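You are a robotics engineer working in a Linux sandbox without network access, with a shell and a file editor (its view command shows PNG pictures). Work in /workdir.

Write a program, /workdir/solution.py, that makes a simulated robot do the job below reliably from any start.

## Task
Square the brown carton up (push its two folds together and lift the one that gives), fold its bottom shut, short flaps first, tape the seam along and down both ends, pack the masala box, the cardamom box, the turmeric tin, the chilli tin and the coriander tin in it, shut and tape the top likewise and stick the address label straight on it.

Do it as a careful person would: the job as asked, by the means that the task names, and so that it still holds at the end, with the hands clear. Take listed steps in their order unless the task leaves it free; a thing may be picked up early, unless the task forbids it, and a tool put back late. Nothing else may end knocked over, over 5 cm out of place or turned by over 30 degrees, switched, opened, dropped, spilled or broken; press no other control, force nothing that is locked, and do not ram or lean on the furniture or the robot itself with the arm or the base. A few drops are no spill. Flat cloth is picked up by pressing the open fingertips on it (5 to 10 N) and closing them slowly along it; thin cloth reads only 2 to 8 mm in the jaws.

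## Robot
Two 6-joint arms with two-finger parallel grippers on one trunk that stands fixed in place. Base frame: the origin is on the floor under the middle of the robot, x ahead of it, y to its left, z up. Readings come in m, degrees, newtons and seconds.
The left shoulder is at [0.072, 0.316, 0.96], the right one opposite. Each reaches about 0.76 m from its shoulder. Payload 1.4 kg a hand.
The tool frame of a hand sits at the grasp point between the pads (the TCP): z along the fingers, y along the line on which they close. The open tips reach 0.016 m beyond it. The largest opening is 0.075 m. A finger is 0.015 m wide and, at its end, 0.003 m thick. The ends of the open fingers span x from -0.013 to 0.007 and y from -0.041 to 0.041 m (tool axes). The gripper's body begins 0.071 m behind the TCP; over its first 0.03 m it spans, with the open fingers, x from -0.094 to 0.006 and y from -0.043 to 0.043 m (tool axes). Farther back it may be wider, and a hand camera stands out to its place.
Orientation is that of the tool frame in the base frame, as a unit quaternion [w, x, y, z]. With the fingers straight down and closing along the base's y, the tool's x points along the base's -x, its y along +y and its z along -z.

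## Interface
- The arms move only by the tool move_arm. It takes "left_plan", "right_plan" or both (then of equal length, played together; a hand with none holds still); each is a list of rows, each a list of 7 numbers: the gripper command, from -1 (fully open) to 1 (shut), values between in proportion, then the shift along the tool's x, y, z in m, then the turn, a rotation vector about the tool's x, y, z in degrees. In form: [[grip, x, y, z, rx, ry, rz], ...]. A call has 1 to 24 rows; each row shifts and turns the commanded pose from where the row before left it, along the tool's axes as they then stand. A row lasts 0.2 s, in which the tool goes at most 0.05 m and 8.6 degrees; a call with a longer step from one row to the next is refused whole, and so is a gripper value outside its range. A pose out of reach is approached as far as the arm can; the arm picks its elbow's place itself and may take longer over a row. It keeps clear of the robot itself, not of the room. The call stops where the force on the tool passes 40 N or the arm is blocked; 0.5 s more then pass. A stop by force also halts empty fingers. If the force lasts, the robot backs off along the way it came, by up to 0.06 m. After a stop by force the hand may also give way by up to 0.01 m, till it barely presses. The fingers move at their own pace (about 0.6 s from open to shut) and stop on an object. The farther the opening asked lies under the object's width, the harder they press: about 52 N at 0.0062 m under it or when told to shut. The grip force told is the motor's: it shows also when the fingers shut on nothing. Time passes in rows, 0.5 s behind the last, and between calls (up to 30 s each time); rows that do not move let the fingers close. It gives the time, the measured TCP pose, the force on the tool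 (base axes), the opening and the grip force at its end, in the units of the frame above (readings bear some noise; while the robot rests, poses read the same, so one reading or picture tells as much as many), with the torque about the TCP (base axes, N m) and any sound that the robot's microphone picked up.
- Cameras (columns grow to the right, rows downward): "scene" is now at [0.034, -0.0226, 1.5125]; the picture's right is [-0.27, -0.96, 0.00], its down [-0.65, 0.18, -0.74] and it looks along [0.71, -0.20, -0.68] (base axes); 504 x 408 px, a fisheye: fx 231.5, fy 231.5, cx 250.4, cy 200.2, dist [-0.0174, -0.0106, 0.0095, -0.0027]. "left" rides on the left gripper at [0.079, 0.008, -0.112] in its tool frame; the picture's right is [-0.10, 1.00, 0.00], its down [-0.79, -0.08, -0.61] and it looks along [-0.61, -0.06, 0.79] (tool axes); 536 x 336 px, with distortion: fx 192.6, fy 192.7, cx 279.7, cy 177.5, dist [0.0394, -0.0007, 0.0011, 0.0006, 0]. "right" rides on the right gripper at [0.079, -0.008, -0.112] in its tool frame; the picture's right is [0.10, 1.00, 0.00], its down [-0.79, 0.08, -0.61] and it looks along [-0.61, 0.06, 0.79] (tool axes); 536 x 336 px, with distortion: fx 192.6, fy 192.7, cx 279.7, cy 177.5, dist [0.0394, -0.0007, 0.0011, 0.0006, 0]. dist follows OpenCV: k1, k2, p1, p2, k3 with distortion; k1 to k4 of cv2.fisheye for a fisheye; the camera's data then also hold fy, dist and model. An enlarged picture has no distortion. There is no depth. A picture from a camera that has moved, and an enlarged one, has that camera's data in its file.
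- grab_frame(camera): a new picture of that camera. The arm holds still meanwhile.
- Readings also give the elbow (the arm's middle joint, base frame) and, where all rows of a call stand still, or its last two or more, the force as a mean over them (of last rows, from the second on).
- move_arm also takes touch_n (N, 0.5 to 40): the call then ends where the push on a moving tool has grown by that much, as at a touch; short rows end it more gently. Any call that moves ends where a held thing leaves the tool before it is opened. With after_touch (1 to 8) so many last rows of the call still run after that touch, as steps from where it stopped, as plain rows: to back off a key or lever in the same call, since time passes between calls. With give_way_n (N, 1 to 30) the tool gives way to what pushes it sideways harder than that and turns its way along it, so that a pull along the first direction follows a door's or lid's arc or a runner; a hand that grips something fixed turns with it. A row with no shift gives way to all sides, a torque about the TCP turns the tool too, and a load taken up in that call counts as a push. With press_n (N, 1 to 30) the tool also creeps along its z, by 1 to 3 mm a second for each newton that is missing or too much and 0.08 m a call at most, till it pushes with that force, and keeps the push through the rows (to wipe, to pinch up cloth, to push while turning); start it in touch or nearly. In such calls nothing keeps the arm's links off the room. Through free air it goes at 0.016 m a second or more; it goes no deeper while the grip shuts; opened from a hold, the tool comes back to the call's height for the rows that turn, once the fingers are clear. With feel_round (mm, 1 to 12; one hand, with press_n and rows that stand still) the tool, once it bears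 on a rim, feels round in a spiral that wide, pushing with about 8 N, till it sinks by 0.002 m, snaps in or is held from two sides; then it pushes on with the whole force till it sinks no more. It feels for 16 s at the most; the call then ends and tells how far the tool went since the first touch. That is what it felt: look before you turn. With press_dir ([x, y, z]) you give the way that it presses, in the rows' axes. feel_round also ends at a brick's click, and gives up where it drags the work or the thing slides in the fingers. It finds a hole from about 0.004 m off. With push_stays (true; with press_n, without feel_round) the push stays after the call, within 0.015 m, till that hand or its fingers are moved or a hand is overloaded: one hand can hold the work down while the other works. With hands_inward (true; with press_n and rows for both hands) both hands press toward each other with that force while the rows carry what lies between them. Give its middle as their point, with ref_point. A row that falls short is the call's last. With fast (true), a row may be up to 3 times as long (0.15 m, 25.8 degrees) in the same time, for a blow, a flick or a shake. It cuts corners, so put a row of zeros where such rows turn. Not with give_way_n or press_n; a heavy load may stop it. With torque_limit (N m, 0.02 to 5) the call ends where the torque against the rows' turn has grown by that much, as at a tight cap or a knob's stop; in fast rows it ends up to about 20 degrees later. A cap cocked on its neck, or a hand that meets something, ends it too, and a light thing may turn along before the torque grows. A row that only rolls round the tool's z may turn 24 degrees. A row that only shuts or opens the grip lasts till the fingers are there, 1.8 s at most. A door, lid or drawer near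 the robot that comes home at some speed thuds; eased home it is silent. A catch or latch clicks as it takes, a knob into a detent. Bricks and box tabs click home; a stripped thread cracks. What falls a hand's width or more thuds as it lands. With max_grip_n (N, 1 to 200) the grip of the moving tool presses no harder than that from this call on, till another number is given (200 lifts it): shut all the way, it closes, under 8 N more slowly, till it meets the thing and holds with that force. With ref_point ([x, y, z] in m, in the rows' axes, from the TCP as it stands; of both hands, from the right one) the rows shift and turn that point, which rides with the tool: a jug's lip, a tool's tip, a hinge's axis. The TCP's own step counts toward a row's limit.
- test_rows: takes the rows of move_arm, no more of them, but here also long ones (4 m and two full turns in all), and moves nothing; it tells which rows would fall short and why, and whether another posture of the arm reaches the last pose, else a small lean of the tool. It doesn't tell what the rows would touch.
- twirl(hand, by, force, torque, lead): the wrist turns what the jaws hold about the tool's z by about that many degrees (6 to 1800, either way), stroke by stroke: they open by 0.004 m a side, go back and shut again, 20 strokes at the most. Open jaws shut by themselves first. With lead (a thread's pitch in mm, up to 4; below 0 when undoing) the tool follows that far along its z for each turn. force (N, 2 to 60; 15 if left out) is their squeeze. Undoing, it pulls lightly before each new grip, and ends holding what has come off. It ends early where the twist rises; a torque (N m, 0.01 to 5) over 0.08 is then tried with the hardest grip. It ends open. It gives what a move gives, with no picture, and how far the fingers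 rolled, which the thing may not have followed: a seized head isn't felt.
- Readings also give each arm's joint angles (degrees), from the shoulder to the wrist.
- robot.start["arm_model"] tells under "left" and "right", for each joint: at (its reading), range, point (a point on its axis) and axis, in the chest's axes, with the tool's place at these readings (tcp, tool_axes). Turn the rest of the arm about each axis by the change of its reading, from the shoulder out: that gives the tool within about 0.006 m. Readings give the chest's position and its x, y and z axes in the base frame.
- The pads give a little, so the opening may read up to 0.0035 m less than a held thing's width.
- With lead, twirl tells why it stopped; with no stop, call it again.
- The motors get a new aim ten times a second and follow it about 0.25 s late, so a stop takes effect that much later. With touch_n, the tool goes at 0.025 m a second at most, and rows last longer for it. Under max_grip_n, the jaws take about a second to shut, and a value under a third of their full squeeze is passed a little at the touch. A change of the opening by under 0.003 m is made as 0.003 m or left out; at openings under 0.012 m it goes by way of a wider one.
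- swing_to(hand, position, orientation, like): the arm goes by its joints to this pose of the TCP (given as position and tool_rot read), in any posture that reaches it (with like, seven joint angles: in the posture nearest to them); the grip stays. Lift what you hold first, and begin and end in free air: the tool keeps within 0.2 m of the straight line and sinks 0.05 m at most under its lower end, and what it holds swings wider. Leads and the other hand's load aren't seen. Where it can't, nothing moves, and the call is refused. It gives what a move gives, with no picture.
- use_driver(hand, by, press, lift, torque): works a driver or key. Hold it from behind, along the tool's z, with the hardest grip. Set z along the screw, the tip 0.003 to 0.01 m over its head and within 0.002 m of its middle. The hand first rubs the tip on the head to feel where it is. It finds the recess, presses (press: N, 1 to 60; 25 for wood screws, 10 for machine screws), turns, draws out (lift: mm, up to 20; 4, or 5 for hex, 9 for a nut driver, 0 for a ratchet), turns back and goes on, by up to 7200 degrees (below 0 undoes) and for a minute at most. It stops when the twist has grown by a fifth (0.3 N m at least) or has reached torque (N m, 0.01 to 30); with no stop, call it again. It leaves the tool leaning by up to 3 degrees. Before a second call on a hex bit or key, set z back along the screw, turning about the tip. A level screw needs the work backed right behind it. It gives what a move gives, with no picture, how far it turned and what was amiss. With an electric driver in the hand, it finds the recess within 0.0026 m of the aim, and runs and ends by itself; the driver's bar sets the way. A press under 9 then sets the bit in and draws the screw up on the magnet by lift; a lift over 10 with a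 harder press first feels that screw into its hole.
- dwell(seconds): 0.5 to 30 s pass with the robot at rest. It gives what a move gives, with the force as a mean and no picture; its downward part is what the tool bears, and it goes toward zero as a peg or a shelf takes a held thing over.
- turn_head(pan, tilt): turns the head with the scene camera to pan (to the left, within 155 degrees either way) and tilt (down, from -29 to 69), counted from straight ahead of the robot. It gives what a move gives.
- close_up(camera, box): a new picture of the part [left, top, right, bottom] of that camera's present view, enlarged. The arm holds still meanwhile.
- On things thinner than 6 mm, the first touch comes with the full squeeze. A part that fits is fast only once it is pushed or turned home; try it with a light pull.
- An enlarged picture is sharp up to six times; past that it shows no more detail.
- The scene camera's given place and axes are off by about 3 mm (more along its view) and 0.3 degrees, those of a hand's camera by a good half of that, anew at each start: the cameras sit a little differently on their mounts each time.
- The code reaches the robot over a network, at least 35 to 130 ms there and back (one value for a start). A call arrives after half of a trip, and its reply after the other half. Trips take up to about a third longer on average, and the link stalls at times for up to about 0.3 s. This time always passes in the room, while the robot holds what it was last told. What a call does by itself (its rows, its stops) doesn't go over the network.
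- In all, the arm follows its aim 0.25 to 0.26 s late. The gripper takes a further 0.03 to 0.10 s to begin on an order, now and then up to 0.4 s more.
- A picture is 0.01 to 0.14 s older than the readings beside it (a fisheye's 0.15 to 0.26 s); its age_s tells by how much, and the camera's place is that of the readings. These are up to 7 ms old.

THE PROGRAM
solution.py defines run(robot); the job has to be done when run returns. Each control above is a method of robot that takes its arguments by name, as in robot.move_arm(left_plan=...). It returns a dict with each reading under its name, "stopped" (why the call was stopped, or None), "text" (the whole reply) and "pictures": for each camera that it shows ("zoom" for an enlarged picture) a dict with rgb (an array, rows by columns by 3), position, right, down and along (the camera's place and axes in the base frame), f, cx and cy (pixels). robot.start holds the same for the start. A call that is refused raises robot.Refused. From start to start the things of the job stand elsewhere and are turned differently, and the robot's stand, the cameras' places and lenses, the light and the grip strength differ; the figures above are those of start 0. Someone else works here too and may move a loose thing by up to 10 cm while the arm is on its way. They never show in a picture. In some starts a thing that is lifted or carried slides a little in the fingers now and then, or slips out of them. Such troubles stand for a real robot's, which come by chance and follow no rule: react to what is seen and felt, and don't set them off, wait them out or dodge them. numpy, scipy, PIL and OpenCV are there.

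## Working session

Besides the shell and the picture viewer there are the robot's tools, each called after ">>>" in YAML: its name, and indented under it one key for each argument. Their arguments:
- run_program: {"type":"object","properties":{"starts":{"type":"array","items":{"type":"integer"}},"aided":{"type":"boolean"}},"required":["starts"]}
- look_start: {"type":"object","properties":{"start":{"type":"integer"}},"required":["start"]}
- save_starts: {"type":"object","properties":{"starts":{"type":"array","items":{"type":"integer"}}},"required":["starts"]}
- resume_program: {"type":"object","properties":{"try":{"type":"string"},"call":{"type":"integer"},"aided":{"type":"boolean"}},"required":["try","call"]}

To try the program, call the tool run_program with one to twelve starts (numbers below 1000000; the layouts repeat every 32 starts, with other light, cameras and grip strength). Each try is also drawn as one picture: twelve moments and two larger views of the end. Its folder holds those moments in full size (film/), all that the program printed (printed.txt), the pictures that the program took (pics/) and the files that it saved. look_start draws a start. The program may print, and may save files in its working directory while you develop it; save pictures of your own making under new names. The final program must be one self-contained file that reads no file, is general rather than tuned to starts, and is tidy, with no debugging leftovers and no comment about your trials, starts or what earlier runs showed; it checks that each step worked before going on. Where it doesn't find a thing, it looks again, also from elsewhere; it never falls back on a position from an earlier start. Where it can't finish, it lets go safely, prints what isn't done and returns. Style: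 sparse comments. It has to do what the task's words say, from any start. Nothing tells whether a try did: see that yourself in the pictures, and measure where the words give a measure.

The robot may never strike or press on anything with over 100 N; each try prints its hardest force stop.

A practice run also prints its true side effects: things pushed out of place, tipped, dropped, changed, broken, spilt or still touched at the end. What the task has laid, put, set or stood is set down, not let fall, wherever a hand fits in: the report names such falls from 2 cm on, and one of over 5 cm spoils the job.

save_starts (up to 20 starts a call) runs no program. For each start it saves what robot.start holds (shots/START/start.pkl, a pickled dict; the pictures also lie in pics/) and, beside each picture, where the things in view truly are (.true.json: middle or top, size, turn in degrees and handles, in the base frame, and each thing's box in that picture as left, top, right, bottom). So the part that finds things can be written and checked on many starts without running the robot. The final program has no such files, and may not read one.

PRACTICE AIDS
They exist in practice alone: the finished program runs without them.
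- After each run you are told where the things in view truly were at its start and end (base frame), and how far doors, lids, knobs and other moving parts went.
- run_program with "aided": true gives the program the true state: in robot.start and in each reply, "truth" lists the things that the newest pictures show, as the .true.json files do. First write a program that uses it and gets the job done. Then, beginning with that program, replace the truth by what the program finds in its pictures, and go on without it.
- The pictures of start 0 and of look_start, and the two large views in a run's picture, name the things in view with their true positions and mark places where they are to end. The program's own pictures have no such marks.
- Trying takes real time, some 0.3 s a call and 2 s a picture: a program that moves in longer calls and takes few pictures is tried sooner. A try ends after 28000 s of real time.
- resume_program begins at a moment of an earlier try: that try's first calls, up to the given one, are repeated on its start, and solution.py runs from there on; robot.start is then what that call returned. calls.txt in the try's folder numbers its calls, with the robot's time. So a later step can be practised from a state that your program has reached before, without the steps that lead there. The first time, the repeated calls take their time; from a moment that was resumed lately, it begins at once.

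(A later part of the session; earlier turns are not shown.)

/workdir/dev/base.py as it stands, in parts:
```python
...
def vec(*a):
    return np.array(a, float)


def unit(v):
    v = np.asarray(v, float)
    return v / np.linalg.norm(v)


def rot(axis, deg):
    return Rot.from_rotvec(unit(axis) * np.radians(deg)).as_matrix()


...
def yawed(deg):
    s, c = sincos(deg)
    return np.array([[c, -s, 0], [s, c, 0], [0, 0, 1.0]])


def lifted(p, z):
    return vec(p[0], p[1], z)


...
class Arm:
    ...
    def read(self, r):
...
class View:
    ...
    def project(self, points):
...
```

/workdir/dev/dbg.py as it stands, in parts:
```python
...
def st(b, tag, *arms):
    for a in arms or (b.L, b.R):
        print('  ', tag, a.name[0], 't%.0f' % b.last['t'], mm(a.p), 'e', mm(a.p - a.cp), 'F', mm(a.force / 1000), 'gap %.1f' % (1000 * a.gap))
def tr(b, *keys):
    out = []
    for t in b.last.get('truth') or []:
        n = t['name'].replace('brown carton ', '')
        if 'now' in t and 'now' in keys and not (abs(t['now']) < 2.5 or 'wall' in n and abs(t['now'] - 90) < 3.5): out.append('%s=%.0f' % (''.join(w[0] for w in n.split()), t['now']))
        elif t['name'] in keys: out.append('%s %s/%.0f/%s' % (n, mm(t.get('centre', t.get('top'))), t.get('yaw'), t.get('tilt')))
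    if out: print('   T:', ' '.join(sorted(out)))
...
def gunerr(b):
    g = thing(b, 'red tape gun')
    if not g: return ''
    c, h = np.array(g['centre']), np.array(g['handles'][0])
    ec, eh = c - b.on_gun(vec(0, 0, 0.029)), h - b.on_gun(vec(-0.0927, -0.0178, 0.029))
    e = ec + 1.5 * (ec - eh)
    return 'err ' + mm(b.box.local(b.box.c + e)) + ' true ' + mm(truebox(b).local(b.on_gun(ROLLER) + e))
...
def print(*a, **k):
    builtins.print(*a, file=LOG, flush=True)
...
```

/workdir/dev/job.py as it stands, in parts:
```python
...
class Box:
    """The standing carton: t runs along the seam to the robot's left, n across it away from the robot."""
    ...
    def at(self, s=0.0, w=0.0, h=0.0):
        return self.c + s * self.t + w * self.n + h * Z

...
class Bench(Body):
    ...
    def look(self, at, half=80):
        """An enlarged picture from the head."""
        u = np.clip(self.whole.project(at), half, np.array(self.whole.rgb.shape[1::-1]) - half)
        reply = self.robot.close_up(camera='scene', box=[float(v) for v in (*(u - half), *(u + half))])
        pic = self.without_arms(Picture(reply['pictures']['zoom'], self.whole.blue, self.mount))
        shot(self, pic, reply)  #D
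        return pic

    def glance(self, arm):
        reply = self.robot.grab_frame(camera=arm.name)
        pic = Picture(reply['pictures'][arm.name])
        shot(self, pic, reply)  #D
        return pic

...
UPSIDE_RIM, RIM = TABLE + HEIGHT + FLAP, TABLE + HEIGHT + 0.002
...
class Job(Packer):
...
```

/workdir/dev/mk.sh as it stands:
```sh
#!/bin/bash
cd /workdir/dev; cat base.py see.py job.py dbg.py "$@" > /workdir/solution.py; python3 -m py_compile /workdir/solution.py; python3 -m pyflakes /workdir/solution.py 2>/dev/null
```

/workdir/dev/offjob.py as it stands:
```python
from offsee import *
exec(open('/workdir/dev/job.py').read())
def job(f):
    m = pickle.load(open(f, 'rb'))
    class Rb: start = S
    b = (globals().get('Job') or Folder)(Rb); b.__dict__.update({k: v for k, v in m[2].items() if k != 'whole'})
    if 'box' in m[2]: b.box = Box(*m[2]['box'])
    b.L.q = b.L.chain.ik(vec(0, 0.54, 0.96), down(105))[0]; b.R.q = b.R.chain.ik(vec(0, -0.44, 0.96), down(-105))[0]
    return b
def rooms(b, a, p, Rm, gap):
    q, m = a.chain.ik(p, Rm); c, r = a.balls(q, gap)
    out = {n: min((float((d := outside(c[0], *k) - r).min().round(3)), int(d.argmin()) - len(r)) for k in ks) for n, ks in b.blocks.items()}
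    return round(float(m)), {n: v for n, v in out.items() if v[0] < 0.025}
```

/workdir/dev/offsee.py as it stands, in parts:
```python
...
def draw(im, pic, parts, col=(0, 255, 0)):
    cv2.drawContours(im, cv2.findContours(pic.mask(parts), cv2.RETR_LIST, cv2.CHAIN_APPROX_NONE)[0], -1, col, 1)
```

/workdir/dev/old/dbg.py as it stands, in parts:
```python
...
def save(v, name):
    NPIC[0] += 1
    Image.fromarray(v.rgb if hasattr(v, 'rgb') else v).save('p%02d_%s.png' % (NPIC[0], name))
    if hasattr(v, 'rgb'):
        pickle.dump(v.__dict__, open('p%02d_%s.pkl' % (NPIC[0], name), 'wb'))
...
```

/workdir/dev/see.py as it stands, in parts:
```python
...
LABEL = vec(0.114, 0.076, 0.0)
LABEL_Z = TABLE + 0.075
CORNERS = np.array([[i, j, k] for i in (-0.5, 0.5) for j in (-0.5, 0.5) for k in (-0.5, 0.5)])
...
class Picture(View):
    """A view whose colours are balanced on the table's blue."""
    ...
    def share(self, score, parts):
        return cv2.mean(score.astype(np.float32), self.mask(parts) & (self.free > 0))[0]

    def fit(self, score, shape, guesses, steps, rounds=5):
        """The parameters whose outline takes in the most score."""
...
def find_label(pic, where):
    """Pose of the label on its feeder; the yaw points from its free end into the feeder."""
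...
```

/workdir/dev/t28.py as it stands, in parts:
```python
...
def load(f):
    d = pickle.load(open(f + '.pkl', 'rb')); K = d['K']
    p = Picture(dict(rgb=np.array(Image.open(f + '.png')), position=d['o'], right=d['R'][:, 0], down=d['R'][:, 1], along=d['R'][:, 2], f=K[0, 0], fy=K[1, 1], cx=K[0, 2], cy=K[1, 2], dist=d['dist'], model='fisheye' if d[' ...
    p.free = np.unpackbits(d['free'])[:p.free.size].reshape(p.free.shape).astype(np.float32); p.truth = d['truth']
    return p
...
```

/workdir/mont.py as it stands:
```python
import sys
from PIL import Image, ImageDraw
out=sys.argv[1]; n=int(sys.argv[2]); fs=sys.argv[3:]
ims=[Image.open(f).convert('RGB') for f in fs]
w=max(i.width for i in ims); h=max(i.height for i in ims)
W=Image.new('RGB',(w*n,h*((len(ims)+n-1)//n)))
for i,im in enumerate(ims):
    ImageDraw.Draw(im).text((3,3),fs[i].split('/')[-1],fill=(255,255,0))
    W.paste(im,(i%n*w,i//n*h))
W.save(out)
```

View /tmp/m.png

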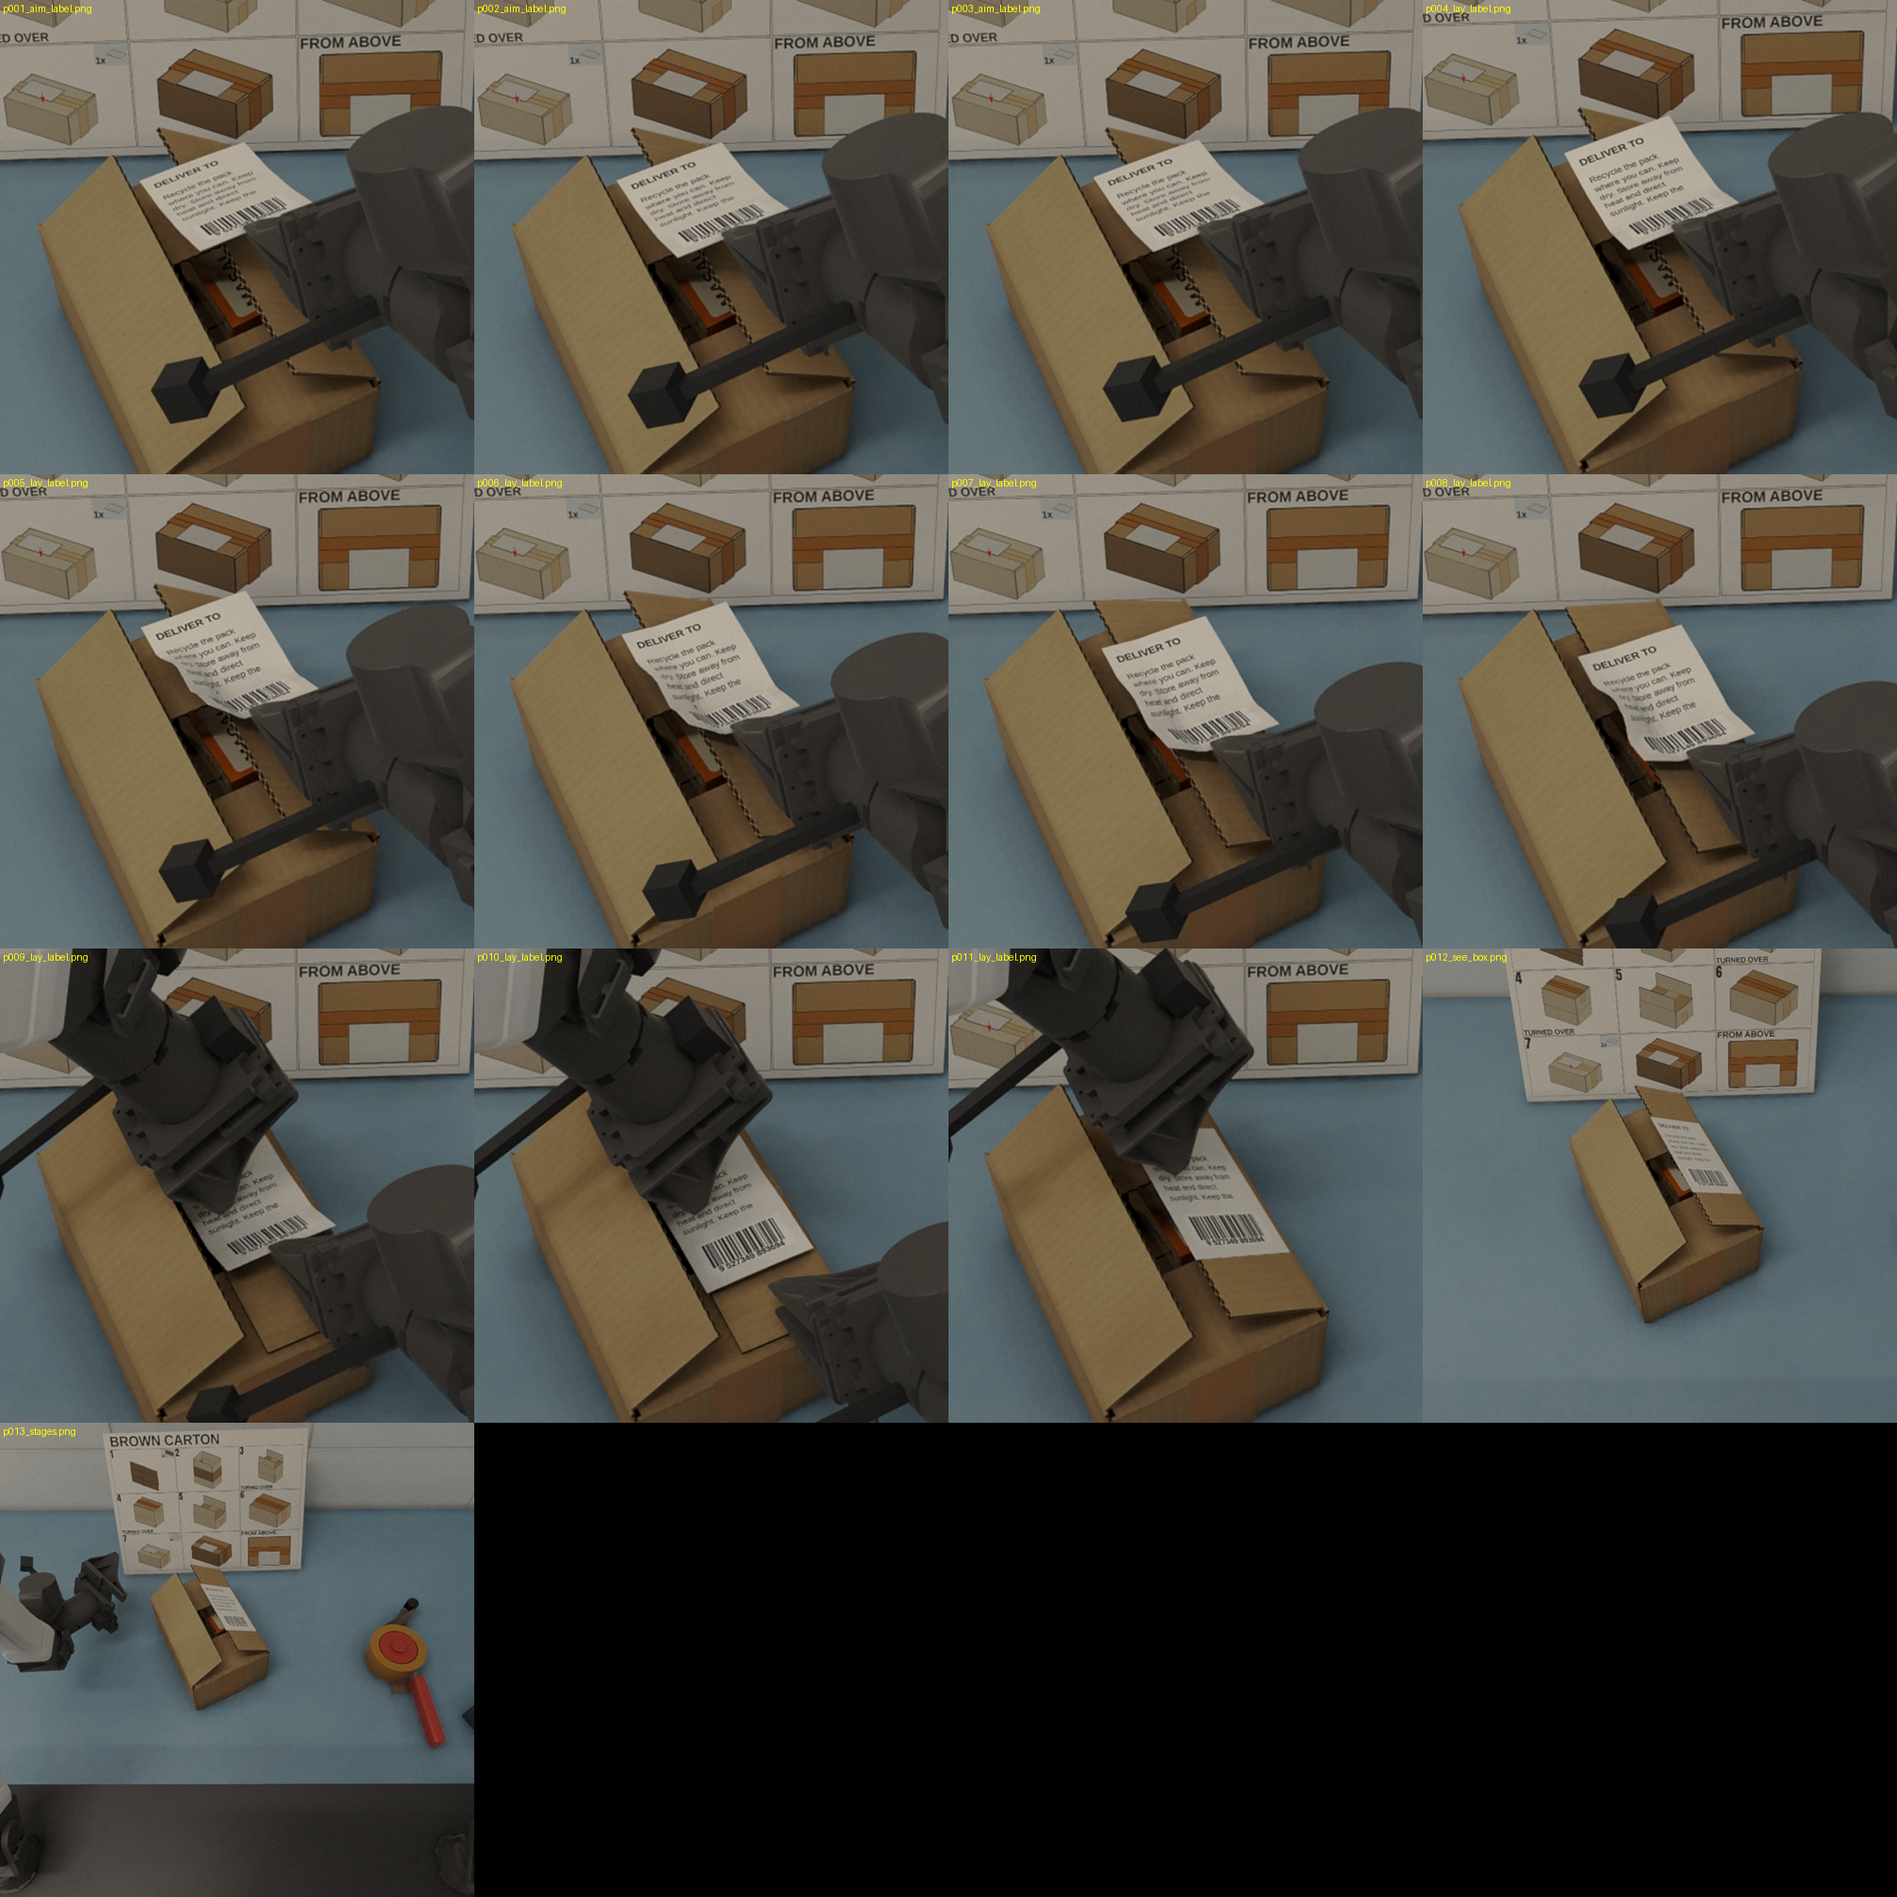

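```bash
cd /workdir; sed -n '486,545p' runs/084_start56/calls.txt | cut -c1-110; echo; sed -n '486,545p' runs/085_start56/calls.txt | cut -c1-60 | awk 'NR%6==0'
```

```text
486 1022.3 s close_up
487 1022.8 s move_arm
488 1023.0 s close_up
489 1027.6 s move_arm
490 1031.4 s move_arm
491 1032.4 s move_arm
492 1033.4 s move_arm
493 1034.4 s move_arm
494 1034.5 s grab_frame
495 1036.5 s move_arm
496 1037.7 s move_arm
497 1038.9 s move_arm
498 1044.5 s move_arm
499 1044.7 s close_up
500 1049.0 s move_arm
501 1052.6 s move_arm
502 1053.7 s move_arm
503 1056.7 s move_arm
504 1056.8 s close_up
505 1060.0 s move_arm
506 1061.6 s move_arm
507 1062.8 s move_arm
508 1065.4 s move_arm
509 1066.8 s move_arm
510 1069.2 s move_arm
511 1071.8 s move_arm
512 1073.8 s move_arm
513 1076.0 s move_arm
514 1077.6 s move_arm
515 1081.3 s move_arm
516 1082.3 s move_arm
517 1084.3 s move_arm
518 1085.8 s move_arm
519 1087.2 s move_arm
520 1090.4 s move_arm
521 1093.8 s move_arm
522 1095.2 s move_arm
523 1098.4 s move_arm
524 1100.0 s move_arm
525 1101.9 s move_arm
526 1103.3 s move_arm
527 1104.5 s move_arm
528 1105.7 s move_arm
529 1106.9 s move_arm
530 1110.3 s move_arm
531 1112.2 s move_arm
532 1116.0 s move_arm
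533 1119.6 s move_arm
534 1125.3 s move_arm
535 1126.3 s move_arm
536 1127.3 s move_arm
537 1129.3 s move_arm
538 1130.5 s move_arm
539 1131.8 s move_arm
540 1135.2 s move_arm
541 1138.6 s move_arm
542 1138.7 s close_up
543 1139.8 s move_arm
544 1139.9 s close_up
545 1143.8 s move_arm

491 1032.4 s move_arm
497 1038.9 s move_arm
503 1056.6 s move_arm
509 1066.6 s move_arm
515 1081.0 s move_arm
521 1093.5 s move_arm
527 1104.4 s move_arm
533 1119.5 s move_arm
539 1131.5 s move_arm
545 1143.8 s move_arm
```

```bash
cd /workdir/dev; cat > e2.py <<'E'
def run(robot):
    b = Job(robot); m = pickle.load(open('/workdir/runs/084_start56/mark_543_tape_seam2.pkl', 'rb')); d = m[2]
    w = Picture.__new__(Picture); w.__dict__.update(d['whole']); d['whole'] = w; d['box'] = Box(*d['box']); b.__dict__.update(d)
    b.look(b.box.c, 60); st(b, 'now'); tr(b, 'now', 'brown carton', 'red tape gun'); print(gunerr(b))
    b.glance(b.R); b.glance(b.L)
E
./mk.sh e2.py
```

```text
(no output)
```

>>> resume_program:
  try: "084_start56"
  call: 522
  aided: true

```text
start 56: the program ran to its end; ended at 1095 s after 3 calls; force stops 0; side effects: spice carton is still touched; spice carton front top is still touched; picture: runs/086_start56/film.png
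truly, at the start (base frame, m): masala box middle [0.337, 0.451, 0.758], turned 41.0 degrees; brown carton inside top [0.366, 0.141, 0.818], turned -104.0 degrees; cardamom box middle [0.614, 0.327, 0.758], turned -95.0 degrees; turmeric tin middle [0.431, 0.306, 0.76], turned -154.0 degrees; chilli tin middle [0.251, 0.238, 0.76], turned -153.0 degrees; coriander tin middle [0.609, 0.196, 0.76], turned 167.0 degrees; address label middle [0.268, -0.523, 0.815], turned -61.0 degrees; brown carton back bottom flap middle [0.287, 0.006, 0.751], turned to 0.0 degrees (shut 90.0, open 0.0); brown carton back wall middle [0.373, -0.016, 0.751], turned to 178.0 degrees (shut 90.0, open 0.0); brown carton left bottom flap middle [0.336, 0.184, 0.748], turned to 0.0 degrees (shut 90.0, open 0.0); brown carton front bottom flap middle [0.323, 0.151, 0.742], turned to 0.0 degrees (shut 90.0, open 0.0); brown carton back top flap middle [0.459, -0.037, 0.751], turned to 0.0 degrees (shut 90.0, open 0.0); brown carton left wall middle [0.418, 0.164, 0.748], turned to 2.0 degrees (shut 90.0, open 0.0); brown carton front top flap middle [0.496, 0.108, 0.742], turned to 0.0 degrees (shut 90.0, open 0.0); brown carton left top flap middle [0.5, 0.143, 0.748], turned to 0.0 degrees (shut 90.0, open 0.0); red tape gun middle [0.388, -0.331, 0.769], turned 2.0 degrees
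truly, at the end (base frame, m): brown carton middle [0.503, 0.12, 0.792], turned -31.0 degrees; turmeric tin middle [0.374, 0.055, 0.768], turned -178.0 degrees; address label middle [0.268, -0.523, 0.815], turned -61.0 degrees; brown carton front top flap middle [0.483, 0.087, 0.846], turned to 85.6 degrees (shut 90.0, open 0.0); brown carton left top flap middle [0.404, 0.092, 0.839], turned to 89.6 degrees (shut 90.0, open 0.0); brown carton right top flap middle [0.528, 0.013, 0.84], turned to 89.2 degrees (shut 90.0, open 0.0); brown carton back top flap middle [0.444, 0.011, 0.866], turned to 52.9 degrees (shut 90.0, open 0.0); brown carton left wall middle [0.37, 0.111, 0.792], turned to 87.4 degrees (shut 90.0, open 0.0); brown carton right wall middle [0.561, -0.006, 0.792], turned to 87.4 degrees (shut 90.0, open 0.0); brown carton back wall middle [0.428, -0.015, 0.792], turned to 92.6 degrees (shut 90.0, open 0.0); leaflet middle [0.772, 0.06, 0.873], turned -88.0 degrees; red tape gun middle [0.527, -0.151, 0.769], turned -116.0 degrees
truly, parts that move: brown carton back bottom flap turns from 90 (shut) to 0 (open) degrees: 0 at the start, 0 to 0 on the way, 0 at the end; brown carton back wall turns from 90 (shut) to 0 (open) degrees: 178 at the start, 92.5 to 178 on the way, 92.6 at the end; brown carton left bottom flap turns from 90 (shut) to 0 (open) degrees: 0 at the start, 0 to 0 on the way, 0 at the end; brown carton front bottom flap turns from 90 (shut) to 0 (open) degrees: 0 at the start, 0 to 0 on the way, 0 at the end; brown carton back top flap turns from 90 (shut) to 0 (open) degrees: 0 at the start, 0 to 90.3 on the way, 52.9 at the end; brown carton left wall turns from 90 (shut) to 0 (open) degrees: 2 at the start, 2 to 87.5 on the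 way, 87.4 at the end; brown carton front top flap turns from 90 (shut) to 0 (open) degrees: 0 at the start, 0 to 90.3 on the way, 85.6 at the end; brown carton left top flap turns from 90 (shut) to 0 (open) degrees: 0 at the start, 0 to 90 on the way, 89.6 at the end
```

```bash
cd /workdir; ./lg 086; ls runs/086_start56 runs/086_start56/film; python3 mont.py /tmp/m.png 3 $(ls runs/086_start56/p*.png)
```

```text
#### /workdir/runs/086_start56
 now l t1094 494,123,850 e 0,0,0 F 1,0,17 gap 39.9
 now r t1094 322,101,920 e 0,0,0 F 0,-3,2 gap 0.0
 T: bc 503,120,792/-31/90 btf=53 ftf=86 ltf=90 red tape gun 527,-151,769/-116/0 rtf=89
err -158,-212,-122 true -171,-281,-147
runs/086_start56:
calls.txt
film
film.png
log.txt
p001_run.pkl
p001_run.png
p002_run.pkl
p002_run.png
p003_run.pkl
p003_run.png
pics
printed.txt
solution.py

runs/086_start56/film:
00_1022s.png
01_1022s.png
02_1022s.png
03_1076s.png
04_1076s.png
05_1076s.png
06_1076s.png
07_1076s.png
08_1076s.png
09_1095s.png
10_1095s.png
11_1095s.png
```

View /tmp/m.png

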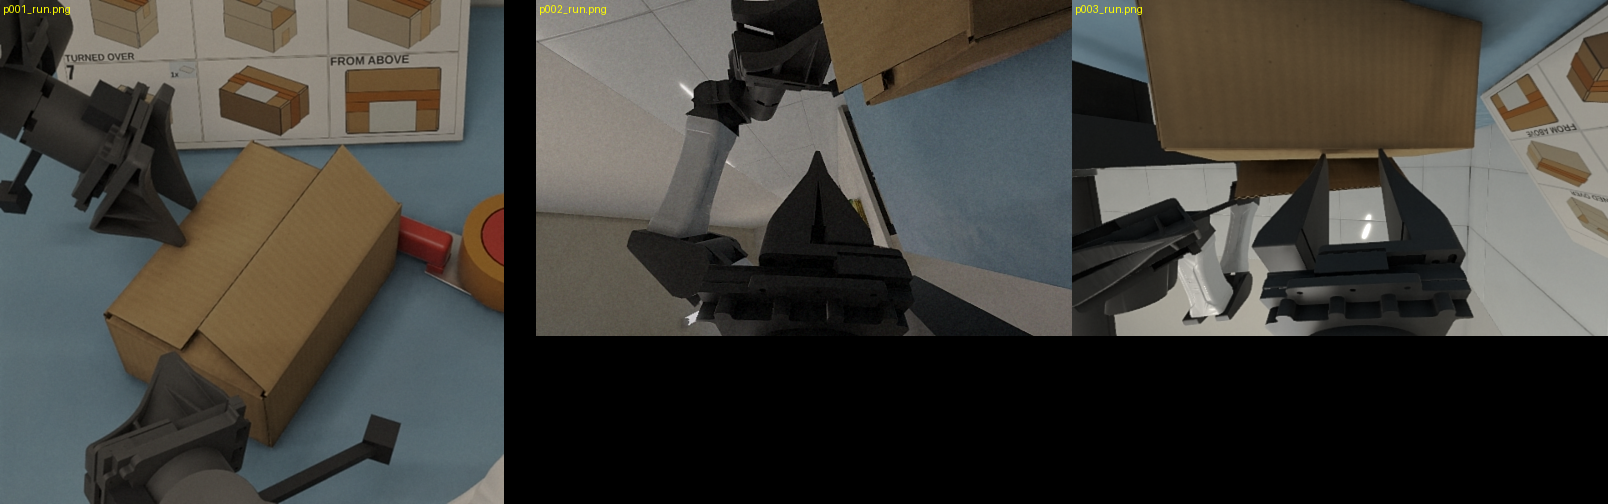

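```bash
cd /workdir/dev; cat > t37.py <<'E'
from t28 import *
def wall(f, box, end=1):
    pic = load(f)
    w, h = np.meshgrid(np.linspace(0.09, -0.09, 360), np.linspace(0.02, -0.11, 260))
    P = box.at(end * 0.1115) + w[..., None] * box.n + h[..., None] * Z
    im = cv2.remap(pic.rgb, pic.project(P).astype(np.float32), None, cv2.INTER_CUBIC)
    im = np.clip(im * 2.2, 0, 255).astype(np.uint8)
    for k in range(0, 101, 10): im[40 + 2 * k, :25 if k % 50 else 60] = 255
    return im
ims = [wall('/workdir/runs/085_start56/p012_see_box', Box(0.458, 0.055, 205, RIM)), wall('/workdir/runs/084_start56/p008_see_box', Box(0.458, 0.055, 205, RIM)),
       wall('/workdir/runs/084_start56/p005_see_box', Box(0.465, 0.052, 149, RIM)), wall('/workdir/runs/084_start56/p012_peel_label', Box(0.458, 0.055, 205, RIM))]
Image.fromarray(np.hstack(ims)).save('/tmp/m.png')
E
python3 t37.py
```

```text
(no output)
```

View /tmp/m.png

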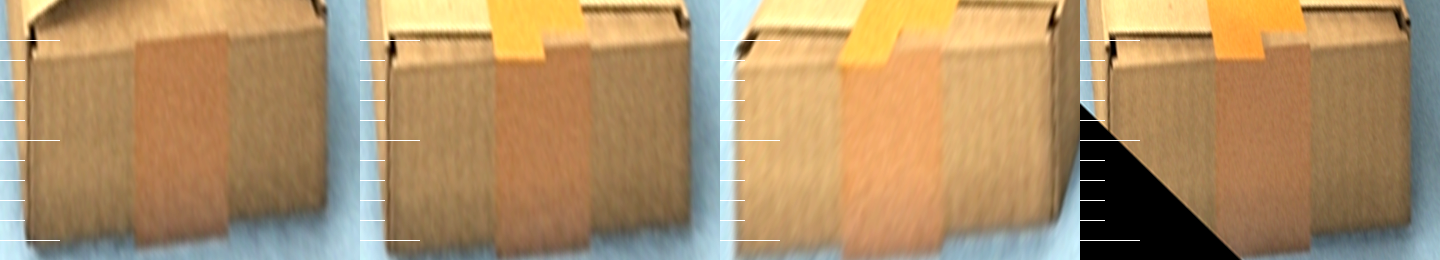

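```bash
cd /workdir/dev; ls ../runs/078_start56/*.png ../runs/079_start56/*.png | xargs -n1 basename | tr '\n' ' '; ../lg 078 | grep 'seen box'; ../lg 079 | grep 'seen box' | tail -3; python3 - <<'E'
exec(open('t37.py').read().split('ims = ')[0])
fs = sorted(glob.glob('/workdir/runs/078_start56/p*_see_box.png'))
print(fs)
ims = [wall('/workdir/runs/084_start56/p004_see_box', Box(0.465, 0.052, 149, RIM)), wall('/workdir/runs/086_start56/p001_run', Box(0.465, 0.052, 149, RIM))]
ims += [wall(f[:-4], Box(0.44, 0.02, 149, UPSIDE_RIM)) for f in fs[-2:]]
Image.fromarray(np.hstack(ims)).save('/tmp/m.png')
E
```

```text
film.png p001_see_tools.png p002_take_gun.png p003_see_box.png p004_sight_roller.png p005_see_box.png film.png p001_see_box.png p002_see_box.png p003_see_box.png p004_see_goods.png p005_see_box.png p006_pick.png p007_pack_one.png p008_see_goods.png p009_see_box.png p010_pick.png p011_pick.png p012_pack_one.png p013_see_goods.png p014_see_box.png p015_pick.png p016_pack_one.png p017_see_goods.png p018_see_box.png p019_pick.png p020_pack_one.png p021_see_goods.png p022_see_box.png p023_pick.png p024_pack_one.png p025_see_box.png p026_see_box.png seen box 443,16 148,0,90,90,83,92 err -4,2 0.2 90
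seen box 445,13 149,0,90,90,90,90 err -1,2 0.8 90
seen box 466,54 150,0,-47,-31,-36,-39 err 4,-1 0.8 90
seen box 467,54 150,0,-47,-31,-36,-39 err 4,-1 0.5 90
seen box 466,52 148,0,90,90,45,42 err 3,-1 -0.0 90
['/workdir/runs/078_start56/p003_see_box.png', '/workdir/runs/078_start56/p005_see_box.png']
```

View /tmp/m.png

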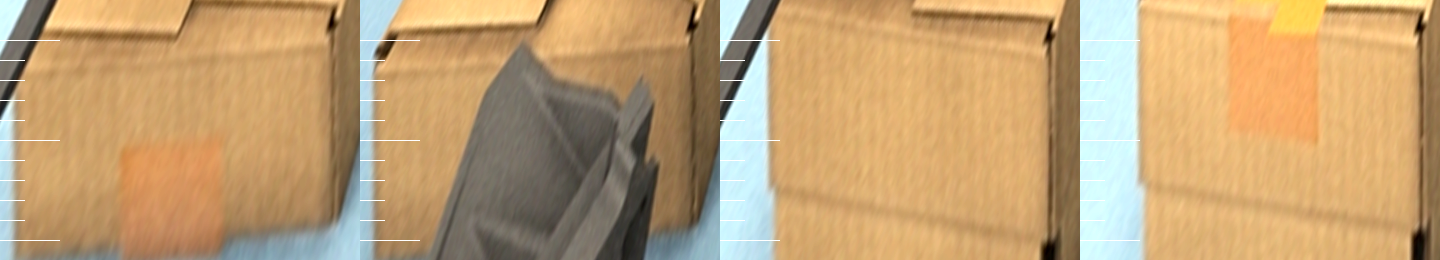

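```bash
cd /workdir/dev; cat > t38.py <<'E'
from t28 import *
pic = load('/workdir/runs/084_start56/p010_peel_label')
print(pic.blue, find_label(pic, lambda p: True), [t for t in pic.truth if 'label' in t['name']])
print(find_label(load('/workdir/runs/084_start56/p009_see_tools'), lambda p: p[1] < -0.1))
def tail(f, box):
    pic = load(f)
    out = []
    for h in (-0.012, -0.025, -0.038, -0.075):
        seam, *sides = [[box.at(0.1115, w, h) + CORNERS * (0, 0.016, 0.012) @ yawed(-box.yaw)] for w in (0, -0.052, 0.052)]
        out.append([round(pic.share(k, seam) - np.mean([pic.share(k, s) for s in sides]), 2) for k in (pic.sat, pic.hue)])
    print(f[-30:], out)
tail('/workdir/runs/084_start56/p004_see_box', Box(0.465, 0.052, 149, RIM))
tail('/workdir/runs/084_start56/p005_see_box', Box(0.465, 0.052, 149, RIM))
tail('/workdir/runs/078_start56/p003_see_box', Box(0.443, 0.016, 148, UPSIDE_RIM))
tail('/workdir/runs/078_start56/p005_see_box', Box(0.445, 0.013, 149, UPSIDE_RIM))
E
python3 t38.py
```

```text
[ 78.  94. 103.] [ 0.278 -0.518 27.875] [{'name': 'address label', 'centre': [0.268, -0.523, 0.815], 'size': [0.076, 0.114, 0.0], 'yaw': -61.0, 'tilt': 0, 'foot_top_z': [0.814, 0.816]}, {'name': 'label feeder', 'centre': [0.291, -0.51, 0.777], 'size': [0.12, 0.118, 0.075], 'yaw': -61.0, 'tilt': 0, 'foot_top_z': [0.74, 0.815]}]
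[ 0.267 -0.525 29.2  ]
/runs/084_start56/p004_see_box [[np.float64(0.0), np.float64(-0.16)], [np.float64(-0.0), np.float64(-0.1)], [np.float64(0.0), np.float64(0.03)], [np.float64(0.08), np.float64(-5.57)]]
/runs/084_start56/p005_see_box [[np.float64(0.11), np.float64(-3.8)], [np.float64(0.1), np.float64(-4.94)], [np.float64(0.09), np.float64(-5.26)], [np.float64(0.06), np.float64(-5.57)]]
/runs/078_start56/p003_see_box [[np.float64(0.22), np.float64(15.88)], [np.float64(0.0), np.float64(0.84)], [np.float64(-0.0), np.float64(0.78)], [np.float64(-0.0), np.float64(0.15)]]
/runs/078_start56/p005_see_box [[np.float64(0.19), np.float64(1.22)], [np.float64(0.12), np.float64(-4.4)], [np.float64(0.11), np.float64(-4.81)], [np.float64(0.02), np.float64(-0.63)]]
```

```bash
cd /workdir/dev; cat > t38.py <<'E'
from t28 import *
pic = load('/workdir/runs/084_start56/p010_peel_label'); pic.free[:] = 1
white = (pic.val > 0.5) & (pic.sat < 0.2)
score = cv2.morphologyEx(white.astype(np.uint8), cv2.MORPH_CLOSE, np.ones((5, 5), np.uint8)) * 2.0 - 1
near = vec(0.267, -0.525, 29.2); view = unit(lifted(near, LABEL_Z) - pic.o)
def shape(x): 
    c = lifted(x, LABEL_Z) + x[3] * view
    return [(CORNERS * LABEL) @ (yawed(x[2]) @ rot(X, x[4]) @ rot(Y, x[5])).T + c]
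for steps in ((0.006, 0.006, 4, 0.01, 0, 0), (0.006, 0.006, 4, 0.01, 4, 4)):
    x = pic.fit(score, shape, [(*near, 0, 0, 0)], steps); print(x, shape(x)[0].mean(0), pic.share(score, shape(x)))
    e = shape(x)[0][:4].mean(0); print('edge', e, e - (lifted(near, LABEL_Z) - 0.057 * yawed(29.2) @ X))
im = pic.rgb.copy(); draw(im, pic, shape(x))
Image.fromarray(np.hstack([im[:220, 180:400], np.repeat(((score + 1) * 127).astype(np.uint8)[:220, 180:400, None], 3, 2)])).resize((1320, 660), Image.BICUBIC).save('/tmp/m.png')
E
python3 t38.py
```

```text
[ 0.279 -0.518 28.075 -0.006  0.     0.   ] [ 0.275 -0.519  0.818] 0.8214107053526762
edge [ 0.224 -0.546  0.818] [0.007 0.007 0.003]
[ 0.28  -0.518 28.4   -0.008  1.5    0.   ] [ 0.273 -0.519  0.819] 0.8293293293293293
edge [ 0.223 -0.546  0.819] [0.006 0.007 0.004]
```

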